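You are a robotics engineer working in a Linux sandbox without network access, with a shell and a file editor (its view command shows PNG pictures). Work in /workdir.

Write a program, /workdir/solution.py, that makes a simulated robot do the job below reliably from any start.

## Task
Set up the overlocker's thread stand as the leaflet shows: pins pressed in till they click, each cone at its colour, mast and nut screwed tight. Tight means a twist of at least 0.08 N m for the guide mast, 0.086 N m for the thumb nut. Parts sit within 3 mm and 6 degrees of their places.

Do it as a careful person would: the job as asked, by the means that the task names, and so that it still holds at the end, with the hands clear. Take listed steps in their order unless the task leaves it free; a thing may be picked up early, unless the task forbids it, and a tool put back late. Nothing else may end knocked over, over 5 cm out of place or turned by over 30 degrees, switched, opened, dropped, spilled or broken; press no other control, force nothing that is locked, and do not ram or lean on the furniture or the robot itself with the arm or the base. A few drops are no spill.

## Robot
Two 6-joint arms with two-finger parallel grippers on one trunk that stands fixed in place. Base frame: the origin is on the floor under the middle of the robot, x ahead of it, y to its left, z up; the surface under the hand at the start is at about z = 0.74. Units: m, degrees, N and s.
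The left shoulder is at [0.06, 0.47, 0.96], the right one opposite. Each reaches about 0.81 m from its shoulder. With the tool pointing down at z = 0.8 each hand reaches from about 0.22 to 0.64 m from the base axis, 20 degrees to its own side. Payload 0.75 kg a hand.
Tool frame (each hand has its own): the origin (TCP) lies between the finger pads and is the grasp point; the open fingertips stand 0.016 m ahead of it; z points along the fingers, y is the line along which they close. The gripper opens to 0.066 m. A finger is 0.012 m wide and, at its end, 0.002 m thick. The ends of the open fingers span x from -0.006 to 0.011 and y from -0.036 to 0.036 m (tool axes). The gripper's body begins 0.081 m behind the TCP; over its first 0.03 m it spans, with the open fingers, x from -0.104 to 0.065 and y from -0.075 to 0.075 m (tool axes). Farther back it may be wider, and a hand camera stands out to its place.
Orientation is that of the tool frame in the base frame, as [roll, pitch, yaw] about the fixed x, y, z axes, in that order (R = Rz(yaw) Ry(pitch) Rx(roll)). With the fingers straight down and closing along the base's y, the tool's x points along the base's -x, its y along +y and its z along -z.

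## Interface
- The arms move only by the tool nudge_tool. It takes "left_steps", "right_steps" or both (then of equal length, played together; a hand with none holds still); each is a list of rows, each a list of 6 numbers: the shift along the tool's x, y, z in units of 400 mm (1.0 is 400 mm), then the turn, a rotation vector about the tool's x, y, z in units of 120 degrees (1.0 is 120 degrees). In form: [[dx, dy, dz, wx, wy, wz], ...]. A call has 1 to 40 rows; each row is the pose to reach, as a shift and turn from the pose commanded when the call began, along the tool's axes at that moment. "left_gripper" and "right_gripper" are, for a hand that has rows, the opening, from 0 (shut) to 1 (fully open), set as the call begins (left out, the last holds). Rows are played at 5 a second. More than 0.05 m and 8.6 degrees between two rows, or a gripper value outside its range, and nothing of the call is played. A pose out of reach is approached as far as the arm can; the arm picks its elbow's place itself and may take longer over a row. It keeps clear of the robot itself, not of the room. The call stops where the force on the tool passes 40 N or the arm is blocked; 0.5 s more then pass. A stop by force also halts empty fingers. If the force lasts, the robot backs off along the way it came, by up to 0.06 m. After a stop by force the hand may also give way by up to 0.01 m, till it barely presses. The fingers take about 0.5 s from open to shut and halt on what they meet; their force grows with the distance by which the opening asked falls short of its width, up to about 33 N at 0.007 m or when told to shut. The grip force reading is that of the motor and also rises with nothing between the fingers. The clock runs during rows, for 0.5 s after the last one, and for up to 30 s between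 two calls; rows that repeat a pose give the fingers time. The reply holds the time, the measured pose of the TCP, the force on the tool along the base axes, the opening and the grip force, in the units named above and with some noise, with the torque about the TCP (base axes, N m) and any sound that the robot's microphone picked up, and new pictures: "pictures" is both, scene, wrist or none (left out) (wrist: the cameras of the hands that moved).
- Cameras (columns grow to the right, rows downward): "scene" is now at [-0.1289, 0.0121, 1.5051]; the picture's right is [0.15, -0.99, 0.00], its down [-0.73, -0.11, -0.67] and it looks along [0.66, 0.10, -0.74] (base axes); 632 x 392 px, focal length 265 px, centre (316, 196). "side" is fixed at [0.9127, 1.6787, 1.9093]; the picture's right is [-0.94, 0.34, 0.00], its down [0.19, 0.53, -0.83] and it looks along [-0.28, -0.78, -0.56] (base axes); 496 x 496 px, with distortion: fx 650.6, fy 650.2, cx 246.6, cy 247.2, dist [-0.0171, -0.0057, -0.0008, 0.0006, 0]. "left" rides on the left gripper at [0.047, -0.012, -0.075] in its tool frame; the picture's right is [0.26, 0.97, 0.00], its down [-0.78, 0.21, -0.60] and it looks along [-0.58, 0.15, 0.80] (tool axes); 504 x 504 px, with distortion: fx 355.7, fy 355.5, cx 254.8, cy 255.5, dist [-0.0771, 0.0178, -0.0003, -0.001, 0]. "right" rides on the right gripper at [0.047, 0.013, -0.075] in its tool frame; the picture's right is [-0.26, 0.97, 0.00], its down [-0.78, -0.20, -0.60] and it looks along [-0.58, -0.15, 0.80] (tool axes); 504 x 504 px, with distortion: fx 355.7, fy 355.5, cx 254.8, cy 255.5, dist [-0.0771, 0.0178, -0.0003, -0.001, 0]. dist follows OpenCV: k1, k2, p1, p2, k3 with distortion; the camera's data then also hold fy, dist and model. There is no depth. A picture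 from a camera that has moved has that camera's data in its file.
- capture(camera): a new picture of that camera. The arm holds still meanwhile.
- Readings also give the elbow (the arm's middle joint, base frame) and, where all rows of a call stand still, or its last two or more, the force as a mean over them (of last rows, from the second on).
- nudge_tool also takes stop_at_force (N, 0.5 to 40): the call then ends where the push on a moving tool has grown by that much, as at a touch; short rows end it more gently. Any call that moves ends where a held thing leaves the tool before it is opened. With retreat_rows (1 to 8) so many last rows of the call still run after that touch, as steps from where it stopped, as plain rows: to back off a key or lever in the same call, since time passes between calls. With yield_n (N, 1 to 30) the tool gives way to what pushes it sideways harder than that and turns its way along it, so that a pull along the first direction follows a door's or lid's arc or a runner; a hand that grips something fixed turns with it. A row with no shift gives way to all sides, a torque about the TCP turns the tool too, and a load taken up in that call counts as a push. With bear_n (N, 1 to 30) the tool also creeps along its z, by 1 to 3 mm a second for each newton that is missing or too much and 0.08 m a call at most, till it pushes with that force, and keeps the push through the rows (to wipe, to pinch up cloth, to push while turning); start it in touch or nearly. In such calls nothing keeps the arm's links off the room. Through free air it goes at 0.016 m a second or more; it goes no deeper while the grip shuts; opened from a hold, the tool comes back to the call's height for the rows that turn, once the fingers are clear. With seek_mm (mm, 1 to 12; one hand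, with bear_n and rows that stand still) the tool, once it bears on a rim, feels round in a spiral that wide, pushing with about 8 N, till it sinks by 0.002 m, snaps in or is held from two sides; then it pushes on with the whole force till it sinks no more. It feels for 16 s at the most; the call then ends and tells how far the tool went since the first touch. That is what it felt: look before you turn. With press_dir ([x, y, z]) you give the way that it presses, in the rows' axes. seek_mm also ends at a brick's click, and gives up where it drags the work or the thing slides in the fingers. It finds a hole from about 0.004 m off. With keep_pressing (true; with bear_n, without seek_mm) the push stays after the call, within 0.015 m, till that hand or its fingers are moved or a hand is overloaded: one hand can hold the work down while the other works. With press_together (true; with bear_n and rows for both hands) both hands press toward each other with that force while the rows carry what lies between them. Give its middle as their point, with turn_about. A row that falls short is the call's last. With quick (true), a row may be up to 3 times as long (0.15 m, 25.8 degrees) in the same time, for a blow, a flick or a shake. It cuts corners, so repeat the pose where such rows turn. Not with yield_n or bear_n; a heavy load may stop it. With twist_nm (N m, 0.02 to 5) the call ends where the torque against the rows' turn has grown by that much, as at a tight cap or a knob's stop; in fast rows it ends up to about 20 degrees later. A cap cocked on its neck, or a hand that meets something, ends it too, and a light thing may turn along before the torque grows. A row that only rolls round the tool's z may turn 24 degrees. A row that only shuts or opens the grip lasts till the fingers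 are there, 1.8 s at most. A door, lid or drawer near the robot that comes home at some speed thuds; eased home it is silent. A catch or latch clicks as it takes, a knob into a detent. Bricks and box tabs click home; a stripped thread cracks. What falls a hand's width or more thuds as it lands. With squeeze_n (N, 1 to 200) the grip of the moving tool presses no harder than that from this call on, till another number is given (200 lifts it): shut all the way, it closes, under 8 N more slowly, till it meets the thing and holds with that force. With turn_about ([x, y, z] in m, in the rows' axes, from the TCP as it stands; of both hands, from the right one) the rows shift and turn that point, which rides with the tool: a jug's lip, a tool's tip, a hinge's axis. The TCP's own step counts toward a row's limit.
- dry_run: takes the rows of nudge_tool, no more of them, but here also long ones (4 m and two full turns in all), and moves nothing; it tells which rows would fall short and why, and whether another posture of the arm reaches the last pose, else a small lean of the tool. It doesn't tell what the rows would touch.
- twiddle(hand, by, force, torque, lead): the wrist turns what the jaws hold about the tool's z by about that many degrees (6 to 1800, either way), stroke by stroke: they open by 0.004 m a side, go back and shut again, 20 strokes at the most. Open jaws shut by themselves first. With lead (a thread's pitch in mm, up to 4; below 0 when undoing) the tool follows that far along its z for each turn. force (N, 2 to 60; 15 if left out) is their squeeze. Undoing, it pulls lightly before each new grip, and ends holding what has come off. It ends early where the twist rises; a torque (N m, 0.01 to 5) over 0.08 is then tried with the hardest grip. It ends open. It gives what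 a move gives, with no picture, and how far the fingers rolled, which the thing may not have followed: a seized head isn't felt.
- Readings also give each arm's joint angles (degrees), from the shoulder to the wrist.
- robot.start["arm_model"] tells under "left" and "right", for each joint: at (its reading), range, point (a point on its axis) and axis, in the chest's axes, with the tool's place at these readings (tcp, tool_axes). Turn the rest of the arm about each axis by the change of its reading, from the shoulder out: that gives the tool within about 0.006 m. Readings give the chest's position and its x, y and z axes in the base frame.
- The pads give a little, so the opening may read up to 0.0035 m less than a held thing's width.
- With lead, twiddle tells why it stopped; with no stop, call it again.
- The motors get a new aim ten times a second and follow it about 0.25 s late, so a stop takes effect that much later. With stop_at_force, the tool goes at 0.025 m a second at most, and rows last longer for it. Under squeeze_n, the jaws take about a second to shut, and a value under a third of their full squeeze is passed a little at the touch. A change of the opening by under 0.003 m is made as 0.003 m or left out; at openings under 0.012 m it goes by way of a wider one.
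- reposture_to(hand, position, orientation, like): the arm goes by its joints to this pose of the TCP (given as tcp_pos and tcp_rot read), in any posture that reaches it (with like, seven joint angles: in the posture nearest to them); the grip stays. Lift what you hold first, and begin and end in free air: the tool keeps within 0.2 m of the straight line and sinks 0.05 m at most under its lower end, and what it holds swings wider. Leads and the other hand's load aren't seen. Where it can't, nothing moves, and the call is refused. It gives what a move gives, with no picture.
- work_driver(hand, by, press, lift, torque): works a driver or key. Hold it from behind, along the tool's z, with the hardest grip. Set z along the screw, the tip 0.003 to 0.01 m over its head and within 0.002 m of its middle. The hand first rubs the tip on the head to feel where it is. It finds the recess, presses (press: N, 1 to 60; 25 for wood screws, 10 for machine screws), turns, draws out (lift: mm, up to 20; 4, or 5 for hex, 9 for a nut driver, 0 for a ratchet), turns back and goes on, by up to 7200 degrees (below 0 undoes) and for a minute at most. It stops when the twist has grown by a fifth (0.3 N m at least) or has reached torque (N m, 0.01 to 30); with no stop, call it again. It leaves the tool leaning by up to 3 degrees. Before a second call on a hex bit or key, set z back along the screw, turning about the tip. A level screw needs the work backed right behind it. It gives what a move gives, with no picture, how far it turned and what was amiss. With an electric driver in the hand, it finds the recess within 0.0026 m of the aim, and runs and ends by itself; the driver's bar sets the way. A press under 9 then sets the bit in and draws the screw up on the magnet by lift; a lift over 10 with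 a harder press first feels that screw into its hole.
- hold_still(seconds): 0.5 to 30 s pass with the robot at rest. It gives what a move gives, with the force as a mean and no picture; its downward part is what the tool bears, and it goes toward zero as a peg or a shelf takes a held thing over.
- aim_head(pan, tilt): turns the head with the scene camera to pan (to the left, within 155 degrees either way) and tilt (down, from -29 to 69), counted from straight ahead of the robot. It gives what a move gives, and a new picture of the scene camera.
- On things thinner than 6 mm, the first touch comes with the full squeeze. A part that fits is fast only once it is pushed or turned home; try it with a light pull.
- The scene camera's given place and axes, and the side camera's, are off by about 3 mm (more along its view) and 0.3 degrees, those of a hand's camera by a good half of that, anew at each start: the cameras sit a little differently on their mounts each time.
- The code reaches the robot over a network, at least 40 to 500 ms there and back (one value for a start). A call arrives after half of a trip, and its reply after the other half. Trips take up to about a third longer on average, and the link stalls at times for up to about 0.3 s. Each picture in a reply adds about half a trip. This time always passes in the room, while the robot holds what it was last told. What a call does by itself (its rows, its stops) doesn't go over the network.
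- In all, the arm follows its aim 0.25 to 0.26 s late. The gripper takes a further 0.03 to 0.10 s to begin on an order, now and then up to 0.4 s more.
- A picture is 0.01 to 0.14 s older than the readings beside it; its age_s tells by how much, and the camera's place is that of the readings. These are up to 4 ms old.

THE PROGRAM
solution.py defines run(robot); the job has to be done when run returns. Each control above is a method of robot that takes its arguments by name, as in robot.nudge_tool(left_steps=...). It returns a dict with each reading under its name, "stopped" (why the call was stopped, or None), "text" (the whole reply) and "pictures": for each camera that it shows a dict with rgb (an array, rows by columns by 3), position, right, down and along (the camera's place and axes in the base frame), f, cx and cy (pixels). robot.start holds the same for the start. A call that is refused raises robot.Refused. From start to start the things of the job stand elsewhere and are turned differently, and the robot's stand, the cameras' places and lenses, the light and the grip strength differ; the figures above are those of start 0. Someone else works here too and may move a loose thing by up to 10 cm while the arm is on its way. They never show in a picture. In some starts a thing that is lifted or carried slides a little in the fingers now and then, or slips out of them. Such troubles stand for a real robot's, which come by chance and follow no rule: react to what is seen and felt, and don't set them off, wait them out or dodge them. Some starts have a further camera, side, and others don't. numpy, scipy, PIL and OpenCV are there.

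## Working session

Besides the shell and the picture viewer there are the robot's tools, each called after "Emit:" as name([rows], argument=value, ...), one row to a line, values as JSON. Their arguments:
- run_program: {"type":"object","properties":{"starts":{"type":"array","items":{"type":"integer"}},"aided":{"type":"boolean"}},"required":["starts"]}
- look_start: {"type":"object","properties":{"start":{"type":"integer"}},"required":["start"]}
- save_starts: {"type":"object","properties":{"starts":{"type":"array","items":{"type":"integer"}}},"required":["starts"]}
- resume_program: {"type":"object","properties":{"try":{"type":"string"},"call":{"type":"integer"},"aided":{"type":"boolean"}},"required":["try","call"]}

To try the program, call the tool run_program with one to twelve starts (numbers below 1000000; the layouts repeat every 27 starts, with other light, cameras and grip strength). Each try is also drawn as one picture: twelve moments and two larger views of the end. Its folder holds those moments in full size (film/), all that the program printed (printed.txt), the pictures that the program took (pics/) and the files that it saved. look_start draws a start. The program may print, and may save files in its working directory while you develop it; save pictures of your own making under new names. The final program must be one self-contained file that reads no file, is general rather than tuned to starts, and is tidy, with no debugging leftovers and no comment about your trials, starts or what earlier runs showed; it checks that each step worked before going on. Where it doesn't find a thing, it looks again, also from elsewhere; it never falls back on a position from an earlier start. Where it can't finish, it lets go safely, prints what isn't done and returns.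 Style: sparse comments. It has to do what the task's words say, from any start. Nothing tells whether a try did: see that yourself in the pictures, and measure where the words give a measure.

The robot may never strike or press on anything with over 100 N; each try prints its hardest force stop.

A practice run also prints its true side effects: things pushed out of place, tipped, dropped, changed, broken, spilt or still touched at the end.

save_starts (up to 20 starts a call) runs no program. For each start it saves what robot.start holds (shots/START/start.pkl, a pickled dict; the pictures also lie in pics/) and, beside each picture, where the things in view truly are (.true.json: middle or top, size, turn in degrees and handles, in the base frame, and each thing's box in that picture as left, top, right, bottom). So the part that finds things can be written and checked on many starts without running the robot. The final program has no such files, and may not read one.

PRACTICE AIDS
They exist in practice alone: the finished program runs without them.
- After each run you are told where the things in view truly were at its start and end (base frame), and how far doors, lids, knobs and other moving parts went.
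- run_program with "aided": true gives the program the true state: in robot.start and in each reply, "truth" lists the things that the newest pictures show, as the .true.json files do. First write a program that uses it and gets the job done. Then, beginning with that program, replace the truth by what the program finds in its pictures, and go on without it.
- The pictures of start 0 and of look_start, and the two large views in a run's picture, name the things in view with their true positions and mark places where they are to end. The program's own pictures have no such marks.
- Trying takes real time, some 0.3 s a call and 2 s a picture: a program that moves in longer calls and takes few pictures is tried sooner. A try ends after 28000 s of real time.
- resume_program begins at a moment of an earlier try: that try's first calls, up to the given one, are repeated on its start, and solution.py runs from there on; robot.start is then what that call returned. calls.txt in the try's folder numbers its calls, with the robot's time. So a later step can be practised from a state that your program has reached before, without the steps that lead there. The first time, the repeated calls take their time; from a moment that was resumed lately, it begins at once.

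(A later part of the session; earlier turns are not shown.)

```bash
cd /workdir && cat src/a_geom.py src/b_arm.py src/c_view.py
```

```text
"""Sets up an overlocker's thread stand in the leaflet's order, with two arms and their hand cameras."""
from collections import Counter, namedtuple
from copy import copy
from functools import partial
from itertools import product

import cv2
import numpy as np
from scipy.spatial import ConvexHull
from scipy.spatial.transform import Rotation

TABLE = 0.74
UP = np.array([0.0, 0.0, 1.0])
RAD = np.pi / 180


class Trouble(Exception):
    """A step did not work."""


# ---------------------------------------------------------------- geometry

def rx(a):
    c, s = np.cos(a), np.sin(a)
    return np.array([[1, 0, 0], [0, c, -s], [0, s, c]])


def ry(a):
    c, s = np.cos(a), np.sin(a)
    return np.array([[c, 0, s], [0, 1, 0], [-s, 0, c]])


def rz(a):
    c, s = np.cos(a), np.sin(a)
    return np.array([[c, -s, 0], [s, c, 0], [0, 0, 1]])


def turn(w):
    return cv2.Rodrigues(np.asarray(w, float))[0]


def turn_of(R):
    return Rotation.from_matrix(R).as_rotvec()


def cross(a, b):
    a, b = np.asarray(a), np.asarray(b)
    return a[..., [1, 2, 0]] * b[..., [2, 0, 1]] - a[..., [2, 0, 1]] * b[..., [1, 2, 0]]


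def norm(v):
    return np.linalg.norm(v, axis=-1)


def unit(v):
    v = np.asarray(v, float)
    return v / (norm(v)[..., None] + 1e-12)


def level(v):
    return unit(np.multiply(v, [1, 1, 0]))


def first(option):
    return option[0]


def wrap(a):
    return (a + np.pi) % (2 * np.pi) - np.pi


class Pose:
    def __init__(self, p=(0, 0, 0), R=None):
        self.p = np.array(p, float)
        self.R = np.eye(3) if R is None else R

    def __matmul__(self, other):
        return Pose(self.p + self.R @ other.p, self.R @ other.R)

    def __call__(self, points):
        return np.asarray(points, float) @ self.R.T + self.p

    def inv(self):
        return Pose(-self.R.T @ self.p, self.R.T)

    def moved(self, shift, w=None):
        return Pose(self.p + shift, self.R if w is None else turn(w) @ self.R)

    def to(self, other):
        """Shift and turn, in the outer axes, that lead to the other pose."""
        return np.r_[other.p - self.p, turn_of(other.R @ self.R.T)]

    def toward(self, other, share):
        d = self.to(other) * share
        return self.moved(d[:3], d[3:])

    @property
    def axis(self):
        return self.R[:, 2]

    @property
    def yaw(self):
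        return np.arctan2(self.R[1, 0], self.R[0, 0])

    @property
    def lean(self):
        return np.arccos(np.clip(self.R[2, 2], -1, 1))


def placed(pose, balls):
    return np.c_[pose(balls[:, :3]), balls[:, 3]]


def flat(x, y, yaw=0.0, z=TABLE):
    return Pose((x, y, z), rz(yaw))


def tool_axes(heading, tilt, roll=0.0):
    """Fingers down, raised by tilt toward the heading; at roll 0 the camera is on the lower side."""
    return rz(heading) @ ry(-tilt) @ np.diag([-1.0, 1.0, -1.0]) @ rz(roll)


# ---------------------------------------------------------------- arms

UPPER_ARM = np.array([0.05955, 0.0, 0.3])
FOREARM = 0.3
WRIST = 0.2
FLANGE = np.array([[0.0, 0, 1], [0, 1, 0], [-1, 0, 0]])
JOINT_LOW = np.array([-120, -70, 24, -150, -95, -170]) * RAD
JOINT_HIGH = np.array([120, 68, 160, 150, 118, 170]) * RAD
OPEN = 0.066
PAD = np.array([0.004, 0.0, 0.0135])
# Corners of a finger, with y counted from its tip; then the hand's body as boxes.
FINGER = np.array([(x, y, z) for z, xs, ys in ((0.016, (-0.001, 0.009), (0, 0.002)), (-0.03, (-0.022, 0.02), (0.005, 0.02)),
                                               (-0.042, (-0.029, 0.028), (0.006, 0.026)), (-0.075, (-0.029, 0.028), (0.006, 0.03)))
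                   for x in xs for y in ys])
BODY = np.array([[(-0.024, -0.075, -0.1), (0.024, 0.075, -0.072)], [(0.02, -0.028, -0.1), (0.066, 0.028, -0.066)],
                 [(-0.116, -0.028, -0.14), (-0.02, 0.028, -0.092)], [(-0.04, -0.032, -0.23), (0.03, 0.032, -0.09)]])
STIFFNESS = np.array([170, 120, 330, 80, 110, 12])
# Each joint's sag and dead band: a fixed part, and a part per metre of the hand's lever.
SAG = np.array([[0, -0.25, 0.29, 0, 0, 0], [0, 3.34, 0.29, 5.6, 3.4, 0]]) * RAD
FRICTION = np.array([[0.1, 0.28, 0.42, 0.13, 0.23, 0.19], [0, 1.72, 0, 0, 0, 0]]) * RAD
# Calibration of an arm: joint offsets, then shift and turn of the camera, then of the arm's foot.
CAL_SPREAD = np.r_[np.array([0.5, 0.5, 0.6, 1.8, 1.8, 1.8]) * RAD,
                   [0.002] * 3, [0.2 * RAD] * 3, [0.002] * 3, [0.3 * RAD] * 3]


class Arm:
    """Kinematics of one arm. Joint angles are always as read; poses are true ones unless called read."""

    def __init__(self, name, start):
        self.name = name
        self.side = 1 if name == "left" else -1
        self.shoulder = np.array(start["arm_model"][name]["point"][1]) + start["chest position"]
        self.shoulder = self.shoulder.round(3)
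        self.cal = np.zeros(18)
        self.read(start)
        self.aim = self.chain(self.q)[0]
        self.mount = self.aim.inv() @ camera_pose(start["pictures"][name])
        self.bias, self.way, self.unsure = np.zeros((2, 6)), np.zeros(6), True
        self.held = self.hold = self.drift = None
        self.failed = []
        self.wood = np.array([0.26, -0.36])

    def chain(self, q):
        """Nominal tool pose, and the joints' places and axes."""
        s = self.side
        R1 = rz(-s * q[0])
        R2 = R1 @ ry(q[1])
        R3 = R2 @ ry(q[2] - np.pi / 2)
        R4 = R3 @ rx(-s * q[3])
        R5 = R4 @ ry(q[4])
        R6 = R5 @ rx(-s * q[5])
        elbow = self.shoulder + R2 @ UPPER_ARM
        wrist = elbow + R3[:, 0] * FOREARM
        places = np.array([self.shoulder, self.shoulder, elbow, wrist, wrist, wrist])
        axes = np.array([-s * UP, R1[:, 1], R1[:, 1], -s * R3[:, 0], R4[:, 1], -s * R5[:, 0]])
        return Pose(wrist + R6[:, 0] * WRIST, R6 @ FLANGE), places, axes

    def jacobian(self, q, point):
        _, places, axes = self.chain(q)
        return np.hstack([cross(axes, point - places), axes]).T

    def foot(self):
        return Pose(self.shoulder + self.cal[12:15], turn(self.cal[15:])) @ Pose(-self.shoulder)

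    def pose(self, q=None):
        return self.foot() @ self.chain((self.q if q is None else q) + self.cal[:6])[0]

    def lens(self):
        return self.mount.moved(self.cal[6:9], self.cal[9:12])

    def camera(self, q=None):
        return self.pose(q) @ self.lens()

    def camera_jacobian(self, q):
        tool = self.pose(q)
        p = tool(self.lens().p)
        J = np.zeros((6, 18))
        J[:, :6] = self.jacobian(q + self.cal[:6], p)
        J[:3, 6:9] = J[3:, 9:12] = tool.R
        J[:3, 12:15] = J[3:, 15:] = np.eye(3)
        J[:3, 15:] = cross(np.eye(3), p - self.shoulder).T
        return J

    def solve(self, pose, near=None):
        """Joint angles that put the tool at the pose, or None."""
        pose = self.foot().inv() @ pose
        d = pose.p - pose.axis * WRIST - self.shoulder
        heading, out, far, upper = np.arctan2(d[1], d[0]), np.hypot(d[0], d[1]), norm(d), norm(UPPER_ARM)
        c = (upper ** 2 + far ** 2 - FOREARM ** 2) / (2 * upper * far)
        if c >= 1:
            return None
        q1 = np.pi / 2 - np.arctan2(d[2], out) - np.arccos(c) - np.arctan2(UPPER_ARM[0], UPPER_ARM[2])
        elbow = ry(q1) @ UPPER_ARM
        dip = np.arctan2(elbow[2] - d[2], out - elbow[0])
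        M = (rz(heading) @ ry(dip)).T @ pose.R @ FLANGE.T
        q3, q4, q5 = np.arctan2(M[1, 0], -M[2, 0]), np.arccos(np.clip(M[0, 0], -1, 1)), np.arctan2(M[0, 1], M[0, 2])
        s = self.side
        q = np.array([-s * heading, q1, dip + np.pi / 2 - q1, -s * q3, q4, -s * q5]) - self.cal[:6]
        if near is not None:
            q[[3, 5]] = near[[3, 5]] + wrap(q[[3, 5]] - near[[3, 5]])
        return q if (q > JOINT_LOW).all() and (q < JOINT_HIGH).all() else None

    def read(self, reply):
        """Takes in a reply; the rounded joint angles are sharpened with the tool's pose."""
        n = self.name
        q = np.delete(reply[n + "_joint angles"], 2) * RAD
        told = Pose(reply[n + "_tcp_pos"], Rotation.from_euler("xyz", reply[n + "_tcp_rot"], degrees=True).as_matrix())
        weight = np.r_[[3.5] * 3, [0.8] * 3]
        J = self.jacobian(q, told.p) * weight[:, None]
        self.q = q + np.linalg.solve(J.T @ J + np.eye(6), J.T @ (self.chain(q)[0].to(told) * weight))
        self.opening = reply[n + "_opening"]
        self.force = np.array(reply[n + "_contact_force"])

    def heading(self, point):
        return np.arctan2(point[1] - self.shoulder[1], point[0] - self.shoulder[0])

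    def aimed(self, point, heading, tilt, distance, roll=0.0, above=0.0):
        """Tool pose from which the camera sees the point at that distance, just clear of the fingertips."""
        R = tool_axes(heading, tilt, roll)
        sight = unit(np.array([0.0, 0.0, 0.016]) - self.mount.p + [0.03 + above, self.mount.p[1] * 0.6, 0])
        return Pose(point - R @ (self.mount.p + sight * distance), R)

    def line(self, goal, step=0.02, q=None):
        """Joint angles along a straight line to the goal, or None."""
        q = self.q if q is None else q
        start = self.pose(q)
        d = start.to(goal)
        n = int(max(norm(d[:3]) / step, norm(d[3:]) / (5 * RAD))) + 1
        path = []
        for k in range(1, n + 1):
            nxt = self.solve(start.toward(goal, k / n), q)
            if nxt is None or np.abs(nxt - q).max() > 25 * RAD:
                return None
            path.append(q := nxt)
        return path

    def sweep(self, goal, q=None, step=0.035):
        """Joint angles along a straight line in joint space, easing in and out."""
        q = self.q if q is None else q
        places = np.array([self.chain(q + (goal - q) * k / 4)[0].p for k in range(5)])
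        n = int(max(norm(np.diff(places, axis=0)).sum() / step, np.abs(goal - q).max() / (6.5 * RAD))) + 1
        if n > 2:
            share = np.cumsum(np.r_[0.5, np.ones(n - 1), 0.5]) / n
        else:
            share = np.arange(1, n + 1) / n
        return [q + (goal - q) * s for s in share]

    def lag(self, q, way):
        """How far the joints rest from their command, having last moved the given way."""
        load = -self.jacobian(q, self.chain(q)[0]([0, 0, -0.1]))[2]
        sag = SAG[0] + SAG[1] * load + self.bias[0]
        return sag - way * (FRICTION[0] + FRICTION[1] * np.abs(load) + self.bias[1])

    def give(self, q, force):
        """How far the joints must be led for the tool to push with this force."""
        return force @ self.jacobian(q, self.chain(q)[0].p)[:3] / STIFFNESS

    def lead(self, path):
        """Commands for a path, and which joints it moves."""
        steps = np.diff(np.vstack([self.q, path]), axis=0)
        moved = np.abs(steps).sum(0) > 0.04 * RAD
        commands = []
        for q, step in zip(path, steps):
            self.way = np.where(moved & (np.abs(step) > 1e-5), np.sign(step), self.way)
            commands.append(q - self.lag(q, self.way))
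        return commands, moved

    def learn(self, goal, moved):
        """Corrects the lag by where the joints came to rest."""
        miss = np.clip(self.q - goal, -1.5 * RAD, 1.5 * RAD) * moved
        self.bias[0] += miss * (1 if self.unsure else 0.4)
        self.bias[1] = np.clip(self.bias[1] - (0 if self.unsure else 0.1) * miss * self.way, -0.1 * RAD, 0.4 * RAD)
        self.unsure = False

    def lose_aim(self):
        """After a stop the robot takes the measured pose for the commanded one."""
        self.aim, self.unsure = self.chain(self.q)[0], True
        self.bias[0] = 0

    def rows(self, commands):
        """Rows for nudge_tool, with steps put in where two commands lie too far apart."""
        poses, last = [], self.aim
        for q in commands:
            pose = self.chain(q)[0]
            d = last.to(pose)
            n = int(max(norm(d[:3]) / 0.049, norm(d[3:]) / (8.4 * RAD))) + 1
            poses += [last.toward(pose, k / n) for k in range(1, n + 1)]
            last = pose
        return poses

    def steps(self, poses):
        rows = [self.aim.inv() @ pose for pose in poses]
        return [np.r_[r.p / 0.4, turn_of(r.R) / (120 * RAD)].tolist() for r in rows]


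def camera_pose(picture):
    u, _, v = np.linalg.svd(np.array([picture["right"], picture["down"], picture["along"]]).T)
    return Pose(picture["position"], u @ v)


# ---------------------------------------------------------------- pictures

class View:
    """A picture, with the pose of its camera worked out from the arm's current calibration."""

    def __init__(self, picture, arm=None):
        self.rgb = picture["rgb"]
        self.K = np.array([[picture["f"], 0, picture["cx"]], [0, picture.get("fy", picture["f"]), picture["cy"]], [0, 0, 1]])
        self.dist = np.array(picture.get("dist", np.zeros(5)), float)
        self.arm = arm
        self.pose = camera_pose(picture)
        self.maps, self.anchored = {}, False
        if arm:
            self.q, self.opening = arm.q.copy(), arm.opening
            self.update()

    def update(self):
        self.pose = self.arm.camera(self.q)

    def project(self, points):
        c = (np.asarray(points, float) - self.pose.p) @ self.pose.R
        xy = np.clip(c[..., :2] / np.maximum(c[..., 2:], 1e-3), -1.5, 1.5)
        x, y = xy[..., 0], xy[..., 1]
        r2 = x * x + y * y
        k1, k2, p1, p2, k3 = self.dist
        g = 1 + r2 * (k1 + r2 * (k2 + r2 * k3))
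        u = x * g + 2 * p1 * x * y + p2 * (r2 + 2 * x * x)
        v = y * g + p1 * (r2 + 2 * y * y) + 2 * p2 * x * y
        return np.stack([self.K[0, 0] * u + self.K[0, 2], self.K[1, 1] * v + self.K[1, 2]], -1)

    def rays(self, pixels):
        pixels = np.asarray(pixels, float)
        xy = cv2.undistortPoints(pixels.reshape(-1, 1, 2), self.K, self.dist).reshape(pixels.shape)
        return unit(np.concatenate([xy, np.ones_like(xy[..., :1])], -1) @ self.pose.R.T)

    def on_level(self, pixels, z):
        d = self.rays(pixels)
        return self.pose.p + d * ((z - self.pose.p[2]) / np.minimum(d[..., 2], -1e-3))[..., None]

    def map(self, kind):
        if kind not in self.maps:
            self.maps[kind] = np.ascontiguousarray(MAPS[kind](self), np.float32)
        return self.maps[kind]

    def without(self, points, margin):
        """A copy in which all is left out that lies behind the points' outline."""
        view, free = copy(self), self.map("free").copy()
        outline = cv2.convexHull(self.project(points).astype(np.int32))
        cv2.polylines(cv2.fillConvexPoly(free, outline, 0), [outline], True, 0, int(2 * margin * self.K[0, 0] / norm(points[0] - self.pose.p)) + 1)
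        view.maps = {"free": free}
        return view

    def sample(self, kind, pixels):
        grid = pixels.reshape(-1, 2).astype(np.float32)
        n = len(grid)
        grid = np.resize(grid, (n // 1024 + 1, 1024, 2))
        image = self.map(kind)
        out = cv2.remap(image, grid, None, cv2.INTER_LINEAR, borderValue=0)
        return out.reshape(grid.shape[0] * 1024, -1)[:n].reshape(pixels.shape[:-1] + image.shape[2:])


def free_map(view):
    """1 where the picture is not covered by the hand's own fingers."""
    free = np.ones(view.rgb.shape[:2], np.uint8)
    tool = view.arm.pose(view.q)
    for side in (1, -1):
        outline = view.project(tool((FINGER[:12] + [0, view.opening / 2, 0]) * [1, side, 1]))
        border, foot = len(free) * (0.5 + 0.6 * side), view.project(tool([0.02, side * (view.opening / 2 + 0.005), -0.06]))
        outline = np.vstack([outline, foot, [border, outline[8:, 1].min()], [border, 2 * len(free)]])
        cv2.fillConvexPoly(free, cv2.convexHull(outline.round().astype(np.int32)), 0)
    return cv2.erode(free, np.ones((7, 7), np.uint8), borderValue=0)


def table_tones(view):
    pixels = view.project(GRID[35:120:3, 45:-45:3] + UP * TABLE)
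    return view.sample("log", pixels)[view.sample("free", pixels) > 0.9]


def tint_of(tones):
    return tones[..., [0, 2]] - tones[..., 1:2]


def tone_map(view):
    """Redness, blueness and brightness of each pixel against the table's wood."""
    tones = table_tones(view)
    wood = tones[norm(tint_of(tones) - view.arm.wood) < 0.07, 1]
    light = np.median(wood) if len(wood) > 20 else 4.9
    return np.dstack([tint_of(view.map("log")) - view.arm.wood, view.map("log")[..., 1] - light])


def colour_map(name):
    low, high = np.array(TONES[name], np.float32).T
    return lambda view: np.clip(np.minimum(view.map("tone") - low, high - view.map("tone")).min(2) * 15 + 0.5, 0, 1)


def grain_map(view):
    """The direction of edges as a doubled angle, longer the clearer the edge."""
    dx, dy = (cv2.Sobel(view.map("log"), cv2.CV_32F, *d, scale=0.125) for d in ((1, 0), (0, 1)))
    xx, xy, yy = (dx * dx).sum(2), (dx * dy).sum(2), (dy * dy).sum(2)
    return np.dstack([xx - yy, 2 * xy]) * (view.map("free") / (xx + yy + 0.005))[..., None]


TONES = {
    "yellow": ((-0.3, 0.28), (-5, -0.6), (-1.2, 1)), "green": ((-3, -0.6), (-1, 0.05), (-1.8, 1)),
    "red": ((0.62, 3), (-0.1, 1), (-3, 0.3)), "blue": ((-2, -0.3), (0.58, 2), (-2, 0.5)),
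    "nut": ((0.16, 0.6), (-1, 0.03), (-0.7, 0.6)), "holder": ((-0.32, 0.02), (0.08, 0.45), (-3, -0.3)),
    "plastic": ((-0.38, -0.12), (0.17, 0.48), (0.05, 2)), "wood": ((-0.07, 0.08), (-0.14, 0.1), (-0.8, 0.8)),
    "steel": ((-0.45, -0.05), (0.06, 0.55), (-1.6, 0.1)),
}
MAPS = {
    "free": free_map,
    "rgb": lambda v: cv2.GaussianBlur(v.rgb.astype(np.float32), (0, 0), 0.6),
    "log": lambda v: np.log(v.map("rgb") + 4),
    "white": lambda v: cv2.GaussianBlur(255 * (v.rgb.min(2) / 200) ** 1.6, (0, 0), 0.6),
    "tone": tone_map,
    "grain": lambda v: cv2.GaussianBlur(grain_map(v), (0, 0), 0.8),
    "busy": lambda v: norm(v.map("grain")) > 0.5,
    **{name: colour_map(name) for name in TONES},
}
CELL = 0.004
GRID = np.stack(np.meshgrid(np.arange(0.14, 0.84, CELL), np.arange(-0.68, 0.68, CELL), 0, indexing="ij"), -1)[:, :, 0]


def segment(a, b, n):
    """Points and tangents of an edge. Seen from the camera, the thing lies to the tangent's left."""
    a, b = np.array(a, float), np.array(b, float)
    return np.hstack([a + ((np.arange(n) + 0.5) / n)[:, None] * (b - a), np.tile(unit(b - a), (n, 1))])


def circle(centre, radius, n, way=1):
    a = (np.arange(n) + 0.5) * 2 * np.pi / n
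    out = np.c_[np.cos(a), np.sin(a), np.zeros(n)]
    return np.hstack([centre + radius * out, way * cross(UP, out)])


def find_edges(view, kind, pose, edges, reach):
    """Looks across each edge of a model for the step in the map: pixels, inward normals, strengths."""
    points = pose(edges[:, :3])
    u = view.project(points)
    t = unit(view.project(points + edges[:, 3:] @ pose.R.T * 1e-4) - u)
    n = np.c_[t[:, 1], -t[:, 0]]
    s = np.arange(-reach - 1, reach + 1.1, 0.5)
    line = u[:, None] + s[:, None] * n[:, None]
    values = sum(view.sample(kind, line + k * t[:, None]) for k in (-1, 0, 1)) / 3
    free = view.sample("free", line) > 0.99
    step, s = values[:, 4:] - values[:, :-4], s[2:-2]
    step = (norm(step) if step.ndim == 3 else step) * (free[:, 4:] & free[:, :-4])
    peak = (step[:, 1:-1] >= step[:, :-2]) & (step[:, 1:-1] > step[:, 2:]) & (step[:, :-2] * step[:, 2:] != 0)
    k = np.argmax(peak * step[:, 1:-1] * np.exp(-0.8 * (s[1:-1] / reach) ** 2), 1) + 1
    i = np.arange(len(k))
    a, b, c = step[i, k - 1], step[i, k], step[i, k + 1]
    offset = s[k] + 0.5 * np.clip(0.5 * (a - c) / np.minimum(a - 2 * b + c, -1e-6), -1, 1)
    ground = values[i, k + 2]
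    ground = (norm(ground) if ground.ndim == 2 else np.abs(ground)) + 15
    return u + n * offset[:, None], n, np.maximum(b, 0) * peak[i, k - 1] / ground, free[:, len(s) // 2 + 2]


def search(model, views, pose, changes):
    """The pose, changed by the one of the given shifts and turns under which the model's edges show best."""
    score, count = 0, 1
    for view in views:
        edges = model(pose.inv()(view.pose.p))[1]
        edges = edges[::len(edges) // 100 + 1]
        points = pose(edges[:, :3])
        t = unit(view.project(points + edges[:, 3:] @ pose.R.T * 1e-4) - view.project(points))
        across = np.c_[t[:, 1] ** 2 - t[:, 0] ** 2, -2 * t[:, 0] * t[:, 1]]
        pixels = view.project(points + changes[:, None, :3] + cross(changes[:, None, 3:], points - pose.p))
        score = score + (view.sample("grain", pixels) * across).sum((1, 2))
        count += view.sample("free", pixels).sum(1).max()
    best = changes[np.argmax(score)]
    return pose.moved(best[:3], best[3:]), np.max(score) / count


def lattice(*spans):
    """All combinations of changes; a span is (direction of six numbers, reach, step)."""
    steps = [np.arange(-int(reach / step), int(reach / step) + 1) * step for _, reach, step in spans]
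    return np.stack(np.meshgrid(*steps), -1).reshape(-1, len(spans)) @ np.array([s[0] for s in spans], float)


class Fit:
    """Fits a thing's pose to the edges in some views. Spread is the prior's, in shift and turn."""

    def __init__(self, model, views, pose, spread, reaches=(8, 4, 2.5), faint=0.06):
        prior, spread = pose, np.maximum(spread, 1e-6)
        for reach in reaches:
            found = []
            for view in views:
                kind, edges = model(pose.inv()(view.pose.p))
                pixels, normals, strength, shown = find_edges(view, kind, pose, edges, reach)
                found.append((view, edges[shown, :3], pixels[shown], normals[shown], strength[shown]))
            trust = np.concatenate([np.clip(f[4] / faint - 1, 0, 1) for f in found])
            for scale in (reach / 2, reach / 3, reach / 4, reach / 5):
                miss, J = self.misses(found, pose)
                scale = max(scale, 0.6)
                w = trust / (1 + (miss / scale) ** 2) ** 2
                self.info = J.T @ (J * w[:, None])
                pull = (2 * scale / spread) ** 2
                d = np.linalg.solve(self.info + np.diag(pull), pull * pose.to(prior) - J.T @ (w * miss))
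                pose = pose.moved(d[:3], d[3:])
        miss = self.misses(found, pose)[0]
        good = (np.abs(miss) < 1) & (trust > 0.3)
        self.pose, self.count, self.share = pose, int(good.sum()), good.sum() / max(len(good), 1)
        self.rms = np.sqrt((miss[good] ** 2).sum() / max(self.count, 1))
        self.doubt = np.sqrt(np.diag(np.linalg.inv(self.info + np.diag(1 / spread ** 2))))

    @staticmethod
    def misses(found, pose):
        misses, rows = [], []
        for view, local, pixels, normals, _ in found:
            points = pose(local)
            u = view.project(points[None] + np.vstack([np.zeros(3), np.eye(3) * 1e-5])[:, None])
            along = (u * normals).sum(-1)
            slope = (along[1:] - along[0]).T / 1e-5
            misses.append(along[0] - (pixels * normals).sum(-1))
            rows.append(np.hstack([slope, cross(points - pose.p, slope)]))
        return np.concatenate(misses), np.vstack(rows)
```

```bash
cd /workdir && cat src/d_parts.py src/e_find.py
```

```text
# ---------------------------------------------------------------- the parts, each with its origin under its middle

COLOURS = ("yellow", "green", "red", "blue")
BASE_TOP = 0.018
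HOLES = np.array([[x, -0.016, BASE_TOP] for x in (-0.108, -0.036, 0.036, 0.108)])
STUD = np.array([0.0, 0.042, BASE_TOP])


def base_edges(inner):
    z = BASE_TOP
    edges = [segment((0.15, -0.06, z), (0.15, 0.06, z), 24), segment((0.15, 0.06, z), (-0.15, 0.06, z), 56),
             segment((-0.15, 0.06, z), (-0.15, -0.06, z), 24)]
    for a, b in np.r_[-0.15, np.c_[HOLES[:, 0] - 0.016, HOLES[:, 0] + 0.016].ravel(), 0.15].reshape(-1, 2):
        edges.append(segment((a + 0.002, -0.06, z), (b - 0.002, -0.06, z), 7))
    for hole in HOLES if inner else ():
        a, b = hole[0] - 0.016, hole[0] + 0.016
        edges += [circle(hole, 0.0043, 14, -1), segment((a, -0.059, z), (a, -0.049, z), 4),
                  segment((a + 0.001, -0.048, z), (b - 0.001, -0.048, z), 8), segment((b, -0.049, z), (b, -0.059, z), 4)]
    return np.vstack(edges)


BASE_RIM, BASE_EDGES = base_edges(False), base_edges(True)


def base_rim(eye):
    return "white", BASE_RIM


def base_model(eye):
    return "white", BASE_EDGES


BAR = -0.058
GUIDE_TOP = 0.012
GUIDE_CORNERS = [(0.007, -0.011), (0.007, BAR + 0.008), (0.125, BAR + 0.008), (0.125, BAR - 0.008)]
GUIDE_CORNERS += [(-x, y) for x, y in GUIDE_CORNERS[::-1]]
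HUB = circle(UP * GUIDE_TOP, 0.012, 24)
GUIDE_EDGES = np.vstack([segment((*b, GUIDE_TOP), (*a, GUIDE_TOP), int(norm(np.subtract(a, b)) / 0.005) + 2)
                         for a, b in zip(GUIDE_CORNERS, GUIDE_CORNERS[1:])]
                        + [HUB[HUB[:, 1] > -0.009], circle(UP * GUIDE_TOP, 0.0033, 12, -1)])

SEATS = {
    "mast": [Pose(STUD)],
    "pin": [Pose(hole - UP * 0.014) for hole in HOLES],
    "holder": [Pose(hole) for hole in HOLES],
    "cone": [Pose(hole + UP * 0.0035) for hole in HOLES],
    "guide": [Pose(STUD + UP * 0.2)],
    "nut": [Pose(STUD + UP * (0.2 + GUIDE_TOP))],
}

# The round parts: height and radius along the side, and the rims that show.
PROFILES = {
    "pin": [(0, 0.0025), (0.0017, 0.004), (0.0888, 0.004), (0.09, 0.0028)],
    "mast": [(0, 0.011), (0.036, 0.011), (0.036, 0.0062), (0.195, 0.0062), (0.195, 0.0105), (0.2, 0.0105), (0.2, 0.0028), (0.224, 0.0028)],
    "holder": [(0, 0.028), (0.003, 0.028), (0.003, 0.0205), (0.032, 0.018), (0.034, 0.015)],
    "cone": [(0, 0.027), (0.007, 0.0293), (0.095, 0.0205), (0.098, 0.0152), (0.105, 0.0152)],
    "nut": [(0, 0.012), (0.004, 0.012), (0.004, 0.015), (0.018, 0.015), (0.018, 0.013), (0.02, 0.013)],
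}
LENGTH = {kind: profile[-1][0] for kind, profile in PROFILES.items()}
RADIUS = {kind: max(r for _, r in profile) for kind, profile in PROFILES.items()}
RODS, STANDING = ("mast", "pin"), ("holder", "cone", "nut")
RIMS = {
    "pin": [(0.0017, 0.004), (0.0892, 0.0036)],
    "mast": [(0, 0.011), (0.036, 0.011), (0.195, 0.0105), (0.2, 0.0105), (0.2235, 0.0024)],
    "holder": [(0, 0.028), (0.003, 0.028), (0.034, 0.0044)],
    "cone": [(0.007, 0.0293), (0.095, 0.0205), (0.098, 0.0152), (0.105, 0.0152), (0.105, 0.0122)],
    "nut": [(0, 0.012), (0.004, 0.015), (0.018, 0.015), (0.02, 0.013)],
}


def outline(kind, eye):
    """The edges of a round part that show from the eye."""
    profile = np.array(PROFILES[kind])
    edges = [circle(UP * z, r, int(10 + r * 800)) for z, r in RIMS[kind]]
    for (z0, r0), (z1, r1) in zip(profile, profile[1:]):
        if z1 - z0 > 0.01:
            c = (r0 + (r1 - r0) * (eye[2] - z0) / (z1 - z0)) / (np.hypot(eye[0], eye[1]) + 1e-6)
            for side in (1, -1) if abs(c) < 1 else ():
                out = rz(np.arctan2(eye[1], eye[0]) + side * np.arccos(c))[:, 0]
                edges.append(segment(out * r0 + UP * z0, out * r1 + UP * z1, int(4 + (z1 - z0) / 0.006)))
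    edges = np.vstack(edges)
    ray = edges[:, None, :3] + unit(eye - edges[:, :3])[:, None] * np.geomspace(0.0007, 0.15, 30)[:, None]
    inside = norm(ray[..., :2]) < np.interp(ray[..., 2], *profile.T, left=0, right=0) - 0.0002
    return edges[~inside.any(1)]


# Until the nut clamps it, the guide hangs on the mast with its bar a little down.
DROOP = Pose(UP * 0.0008, rx(6.3 * RAD))


def mast_model(eye):
    edges = outline("mast", eye)
    return "rgb", edges[edges[:, 2] > 0.1]


def stud_model(eye):
    edges, hub = outline("mast", eye), HUB[HUB[:, 1] > -0.009]
    return "rgb", np.vstack([edges[edges[:, 2] > 0.2145], np.c_[DROOP(hub[:, :3]) + UP * 0.2, hub[:, 3:]]])


def balls_of(kind):
    """Balls (place, radius) that fill a part."""
    if kind == "base":
        return np.array([(x, y, 0.009, 0.01) for x in np.linspace(-0.142, 0.142, 21) for y in np.linspace(-0.052, 0.052, 9)]
                        + [(*STUD[:2], 0.028, 0.004)])
    if kind == "guide":
        return np.array([(x, BAR, 0.006, 0.009) for x in np.linspace(-0.118, 0.118, 21)]
                        + [(0, y, 0.006, 0.009) for y in np.linspace(-0.048, 0.004, 6)])
    z, r = np.array(PROFILES[kind]).T
    if r.max() < 0.012:
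        heights = np.linspace(0.004, z[-1] - 0.002, int(z[-1] / 0.006))
        return np.c_[heights[:, None] * UP, np.interp(heights, z, r)]
    rings = [circle(UP * h, np.interp(h - 0.003, z, r) - 0.003, 12)[:, :3] for h in np.linspace(0.004, z[-1] - 0.003, int(z[-1] / 0.012) + 2)]
    return np.c_[np.vstack(rings), np.full(12 * len(rings), 0.004)]


BALLS = {kind: balls_of(kind) for kind in ("base", "guide", *PROFILES)}


class Part:
    def __init__(self, kind, pose, colour=None):
        self.kind, self.pose, self.colour = kind, pose, colour
        self.seat = self.slot = None
        self.fast = False

    def __str__(self):
        return f"{self.colour} {self.kind}" if self.colour else self.kind

    @property
    def fallen(self):
        return self.pose.lean > 9 * RAD

    @property
    def lying(self):
        return self.pose.lean > 45 * RAD

    def width(self, height):
        return 0.014 if self.kind == "guide" else 2 * np.interp(height, *np.transpose(PROFILES[self.kind]))

    def put(self, base, slot):
        """Notes that the part sits in a place on the base."""
        self.slot, self.seat = slot, SEATS[self.kind][slot] @ (DROOP if self.kind == "guide" else Pose())
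        self.pose = base.pose @ self.seat
        return self

    def has_colour(self, views):
        return not self.colour or share_of(nearest_views(self, views), self.colour, self.pose(np.outer([0.02, 0.035, 0.05], UP))) > 0.25

    def balls(self, pose=None):
        return placed(pose or self.pose, BALLS[self.kind])

    def model(self, eye):
        if self.kind in ("base", "guide"):
            return "white", BASE_EDGES if self.kind == "base" else GUIDE_EDGES
        return "rgb", outline(self.kind, eye)

    def above(self, height):
        """The model with only its edges above a height."""
        def model(eye):
            kind, edges = self.model(eye)
            return kind, edges[edges[:, 2] >= height]
        return model


# ---------------------------------------------------------------- finding

X, Y, Z, ROLL, PITCH, YAW = np.eye(6)
ON_TABLE = np.array([0.01, 0.01, 0.001, 0.003, 0.003, 0.1])
RACK_FLOOR, RACK_TOP = 0.006, 0.028


def level_map(views, kind, height):
    """A map's mean over the views on a level above the table, and how many views show each cell."""
    total = count = 0
    for view in views:
        pixels = view.project(GRID + UP * (TABLE + height))
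        free = view.sample("free", pixels) * np.minimum(1, 0.6 / norm(GRID + UP * TABLE - view.pose.p)) ** 2
        total, count = total + view.sample(kind, pixels) * free, count + free
    return (total / (count + 0.3)).astype(np.float32), count


def peaks(score, n, apart):
    score, found = score.copy(), []
    for _ in range(n):
        i = np.unravel_index(np.argmax(score), score.shape)
        found.append((score[i], GRID[i]))
        score[norm(GRID - GRID[i]) < apart] = -np.inf
    return found


def match(image, inside, around, reach, yaws=(0,)):
    """How well each cell is the origin of a shape that is set off from its surroundings, and the yaw of that."""
    cells = np.stack(np.meshgrid(*[np.arange(-int(reach / CELL), int(reach / CELL) + 1) * CELL] * 2, 0, indexing="ij"), -1)[:, :, 0]
    scores = []
    for yaw in yaws:
        x, y, _ = np.moveaxis(cells @ rz(yaw), -1, 0)
        a, b = inside(x, y), around(x, y)
        scores.append(cv2.filter2D(image, -1, (a / a.sum() - b / b.sum()).astype(np.float32), borderType=cv2.BORDER_CONSTANT))
    return np.max(scores, 0), np.array(yaws)[np.argmax(scores, 0)]


def cell_of(point):
    return tuple(np.clip(np.round((np.array(point) - GRID[0, 0])[..., :2] / CELL).astype(int), 0, np.array(GRID.shape[:2]) - 1).T)


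def shown(view, points):
    return view.sample("free", view.project(points)) > 0.9


def hidden(eye, points, balls):
    """Which of the points the balls hide from the eye."""
    ways, to = unit(points - eye), balls[:, :3] - eye
    along = ways @ to.T
    off = (to ** 2).sum(1) - along ** 2
    return ((off < (balls[:, 3] + 0.002) ** 2) & (along > 0) & (along < norm(points - eye)[:, None] - 0.008)).any(1)


def share_of(views, colour, points):
    """How much of the points has the colour, over the views that show them."""
    seen = [view.sample(colour, view.project(points))[shown(view, points)] for view in views]
    return np.concatenate(seen).sum() / (sum(map(len, seen)) + 1e-6)


def fit_base_freely(view, guess):
    """The base's pose in all six directions, as an uncalibrated camera sees it."""
    spread = np.r_[[0.03] * 3, [0.06] * 3]
    rough = Fit(base_rim, [view], guess, spread, (20, 12, 8))
    return Fit(base_model, [view], rough.pose, spread, (8, 5, 3, 2.5))


def base_guesses(views):
    def out(x, y):
        return np.maximum(abs(x) - 0.15, abs(y) - 0.06)
    score, yaws = match(level_map(views, "plastic", BASE_TOP)[0], lambda x, y: out(x, y) < -0.005,
                        lambda x, y: abs(out(x, y) - 0.015) < 0.01, 0.19, np.arange(0, 180, 6) * RAD)
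    return [flat(*p[:2], yaws[cell_of(p)] + half) for s, p in peaks(score, 2, 0.1) if s > 0.2 for half in (0, np.pi)]


def sight_base(view, guess=None):
    """A good fit of the bare base in one view, or None."""
    for pose in [guess] if guess else base_guesses([view]):
        if shown(view, pose(BASE_EDGES[:, :3])).mean() > 0.5:
            fit = fit_base_freely(view, pose)
            labels = [share_of([view], c, fit.pose([hole - Y[:3] * 0.038])) for c, hole in zip(COLOURS, HOLES)]
            if fit.count > 110 and fit.share > 0.8 and sum(labels) > 1.5:
                return fit
    return None


def calibrate(arms, sightings, base):
    """Fits both arms' errors and the base's pose to sightings (view, base in the camera, information)."""
    prior = 1 / np.r_[CAL_SPREAD, CAL_SPREAD, 0.05, 0.05, 0.3] ** 2
    floor = np.diag(np.r_[[0.0002] * 3, [0.04 * RAD] * 3] ** 2)
    for round_ in range(8):
        H, g = np.diag(prior), -prior * np.r_[arms[0].cal, arms[1].cal, 0, 0, 0]
        for view, relative, info in sightings:
            view.update()
            seen = view.pose @ relative
            Jc = view.arm.camera_jacobian(view.q)
            Jc[:3] += cross(Jc[3:].T, seen.p - view.pose.p).T
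            J = np.zeros((6, len(prior)))
            k = 18 * arms.index(view.arm)
            J[:, k:k + 18] = Jc
            J[[0, 1, 5], [36, 37, 38]] = -1
            miss = seen.to(base)
            W = np.linalg.inv((0.3 ** 2 * np.linalg.inv(info + np.eye(6)) + floor) * max(1, norm(relative.p) / 0.5) ** 4)
            W /= 1 + (miss @ W @ miss / 24 if round_ > 2 else 0)
            H += J.T @ W @ J
            g += J.T @ W @ miss
        d = np.linalg.solve(H, g)
        arms[0].cal, arms[1].cal = arms[0].cal + d[:18], arms[1].cal + d[18:36]
        base = base.moved(np.r_[d[36:38], 0], UP * d[38])
    return base


def nearest_views(part, views, n=5):
    views = [view for view in views if shown(view, part.balls()[:, :3]).mean() > 0.25]
    return sorted(views, key=lambda view: norm(view.pose.p - part.pose.p))[:n]


def swing(pose, point, axis):
    """The change of a pose that turns it about an axis through the point."""
    return np.r_[cross(axis, pose.p - point), axis]


def slide(way):
    return np.r_[way, 0, 0, 0]


def over_table(part, pose, changes):
    """Those of the changes that do not sink the part into the table, or else the ones that do so least."""
    balls = part.balls(pose)
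    lowest = ((changes[:, None, :3] + cross(changes[:, None, 3:], balls[:, :3] - pose.p))[..., 2] + balls[:, 2] - balls[:, 3]).min(1)
    return changes[lowest >= min(TABLE - 0.002, lowest.max())]


def locate(part, views, reach):
    """Fits a loose part, starting from where it was thought to be."""
    if not (views := nearest_views(part, views)):
        return None
    step = max(reach / 12, norm(views[0].pose.p - part.pose.p) / 250)
    close, spread, pose = [(X, 2 * step, step), (Y, 2 * step, step)], ON_TABLE, part.pose
    model = part.above(RACK_TOP - RACK_FLOOR + 0.002) if part.kind in RODS and not part.fallen else part.model
    pose = search(model, views, pose, lattice((X, reach, step), (Y, reach, step)))[0]
    if part.kind == "guide":
        pose = search(model, views, pose, lattice(*close, (Z, 0.014, 0.0035), (YAW, 0.06, 0.02)))[0]
        return Fit(model, views, pose, np.array([0.01, 0.01, 0.01, 0.15, 0.1, 0.1]), (6, 4, 2.5))
    if part.fallen:
        middle, across = pose(UP * LENGTH[part.kind] / 2), unit(cross(UP, pose.axis))
        angle = 2 * step / max(LENGTH[part.kind], 0.05)
        turns = [(swing(pose, middle, axis), 3 * angle, angle) for axis in (across, cross(across, pose.axis))]
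        pose = search(model, views, pose, over_table(part, pose, lattice(*turns, (slide(across), 2 * step, step), (Z, 2 * step, step))))[0]
        pose = search(model, views, pose, lattice((slide(pose.axis), 0.02, 0.001)))[0]
        return Fit(model, views, pose, np.r_[[0.002] * 3, [0.05] * 3], (3, 2.5))
    if part.kind in RODS:
        lean = step / LENGTH[part.kind]
        pose = search(model, views, pose, lattice((ROLL + Y * 0.02, 6 * lean, lean), (PITCH - X * 0.02, 6 * lean, lean), *close))[0]
        spread = np.array([0.003, 0.003, 0.001, 0.04, 0.04, 0.1])
    return Fit(model, views, pose, spread, (3, 2.5))


def rod_map(views, radius, heights):
    """Where an upright rod's two sides show."""
    total = count = 0
    cells = GRID.astype(np.float32)
    for view in views:
        side = unit(cross(cells - view.pose.p, UP)) * radius
        for height in heights:
            points = cells + UP * (TABLE + height)
            pixels = view.project(points)
            t, wide = unit(view.project(points + UP * 0.002) - pixels), view.project(points + side) - pixels
            across = np.stack([t[..., 1] ** 2 - t[..., 0] ** 2, -2 * t[..., 0] * t[..., 1]], -1)
            weight = view.sample("free", pixels) * np.minimum(1, 0.5 / norm(points - view.pose.p)) ** 2
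            total = total + weight * np.minimum(*[(view.sample("grain", pixels + k * wide) * across).sum(-1) for k in (1, -1)])
            count = count + weight
    return total / (count + len(heights))


def candidates(views, kind, colour, n):
    """The likeliest places of a kind of part, as (score, pose)."""
    if kind == "guide":
        def out(x, y):
            return np.minimum(np.maximum(abs(x) - 0.125, abs(y - BAR) - 0.008), np.maximum(abs(x) - 0.008, abs(y + 0.02) - 0.032))
        score, yaws = match(level_map(views, "plastic", 0.018)[0], lambda x, y: out(x, y) < 0,
                            lambda x, y: abs(out(x, y) - 0.016) < 0.008, 0.17, np.arange(0, 360, 5) * RAD)
        return [(s, flat(*p[:2], yaws[cell_of(p)], TABLE + 0.006)) for s, p in peaks(score, n, 0.04)]
    if kind in ("pin", "mast"):
        score = rod_map(views, 0.004, (0.04, 0.06, 0.08)) if kind == "pin" else rod_map(views, 0.0062, (0.08, 0.13, 0.18))
        return [(s, flat(*p[:2])) for s, p in peaks(score, n, 0.024)]
    return [(s, flat(*p[:2])) for s, p in blobs(views, kind, colour, 0, n)]


def blobs(views, kind, colour, floor, n):
    """Round patches of a part's colour over a floor, as (score, point)."""
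    height, inner, outer = {"cone": (0.05, 0.022, 0.045), "holder": (0.012, 0.02, 0.04), "nut": (0.012, 0.012, 0.024)}[kind]
    score, _ = match(level_map(views, colour or kind, floor + height)[0], lambda x, y: np.hypot(x, y) < inner,
                     lambda x, y: abs(np.hypot(x, y) - outer) < 0.005, outer + 0.006)
    return peaks(score, n, 2 * inner)


def strays(views, kind, colour, open_):
    """The likeliest poses of a part that has fallen somewhere on the open cells, as (score, pose)."""
    half, radius = LENGTH[kind] / 2, {"pin": 0.004, "mast": 0.007, "cone": 0.024}.get(kind, 0.012)
    if kind in ("holder", "nut"):
        ways = [(yaw, lean) for lean in (0, 15, 30, 90, 108, 180) for yaw in range(0, 360, 20 if lean % 180 else 360)]
        spots = [(s, p, 0, floor) for floor in (0.004, BASE_TOP) for s, p in blobs(views, kind, colour, floor, 8) if open_[cell_of(p)]]
    else:
        ways, spots = list(product((0, 180), np.array([84, 90, 96]) + 5 * (kind == "cone"))), []
        for floor in 0.002, 0.012:
            score, yaws = match(level_map(views, colour or "steel", floor + radius)[0], lambda x, y: (abs(x) < half) & (abs(y) <= radius),
                                lambda x, y: (abs(x) < half) & (abs(abs(y) - radius - 0.012) < 0.004), half + 0.02, np.arange(0, 180, 3) * RAD)
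            spots += [(s, p, yaws[cell_of(p)], floor) for s, p in peaks(score * open_, 4, half)]
    found = []
    for score, point, heading, floor in sorted(spots, key=first)[-1 if colour else -4:]:
        middle = point + UP * (TABLE + floor + radius)
        poses = [Pose(middle, rz(heading + yaw * RAD) @ ry(lean * RAD)) @ Pose(-UP * half) for yaw, lean in ways]
        near = nearest_views(part := Part(kind, poses[0]), views, 4)
        shifts = lattice((X, 0.009, 0.003), (Y, 0.009, 0.003), (Z, 0.009, 0.003))
        tried = [search(part.model, near, pose, over_table(part, pose, shifts)) for pose in poses if near]
        found += [(score, pose) for pose, _ in sorted(tried, key=lambda t: -t[1])[:3]]
    return found
```

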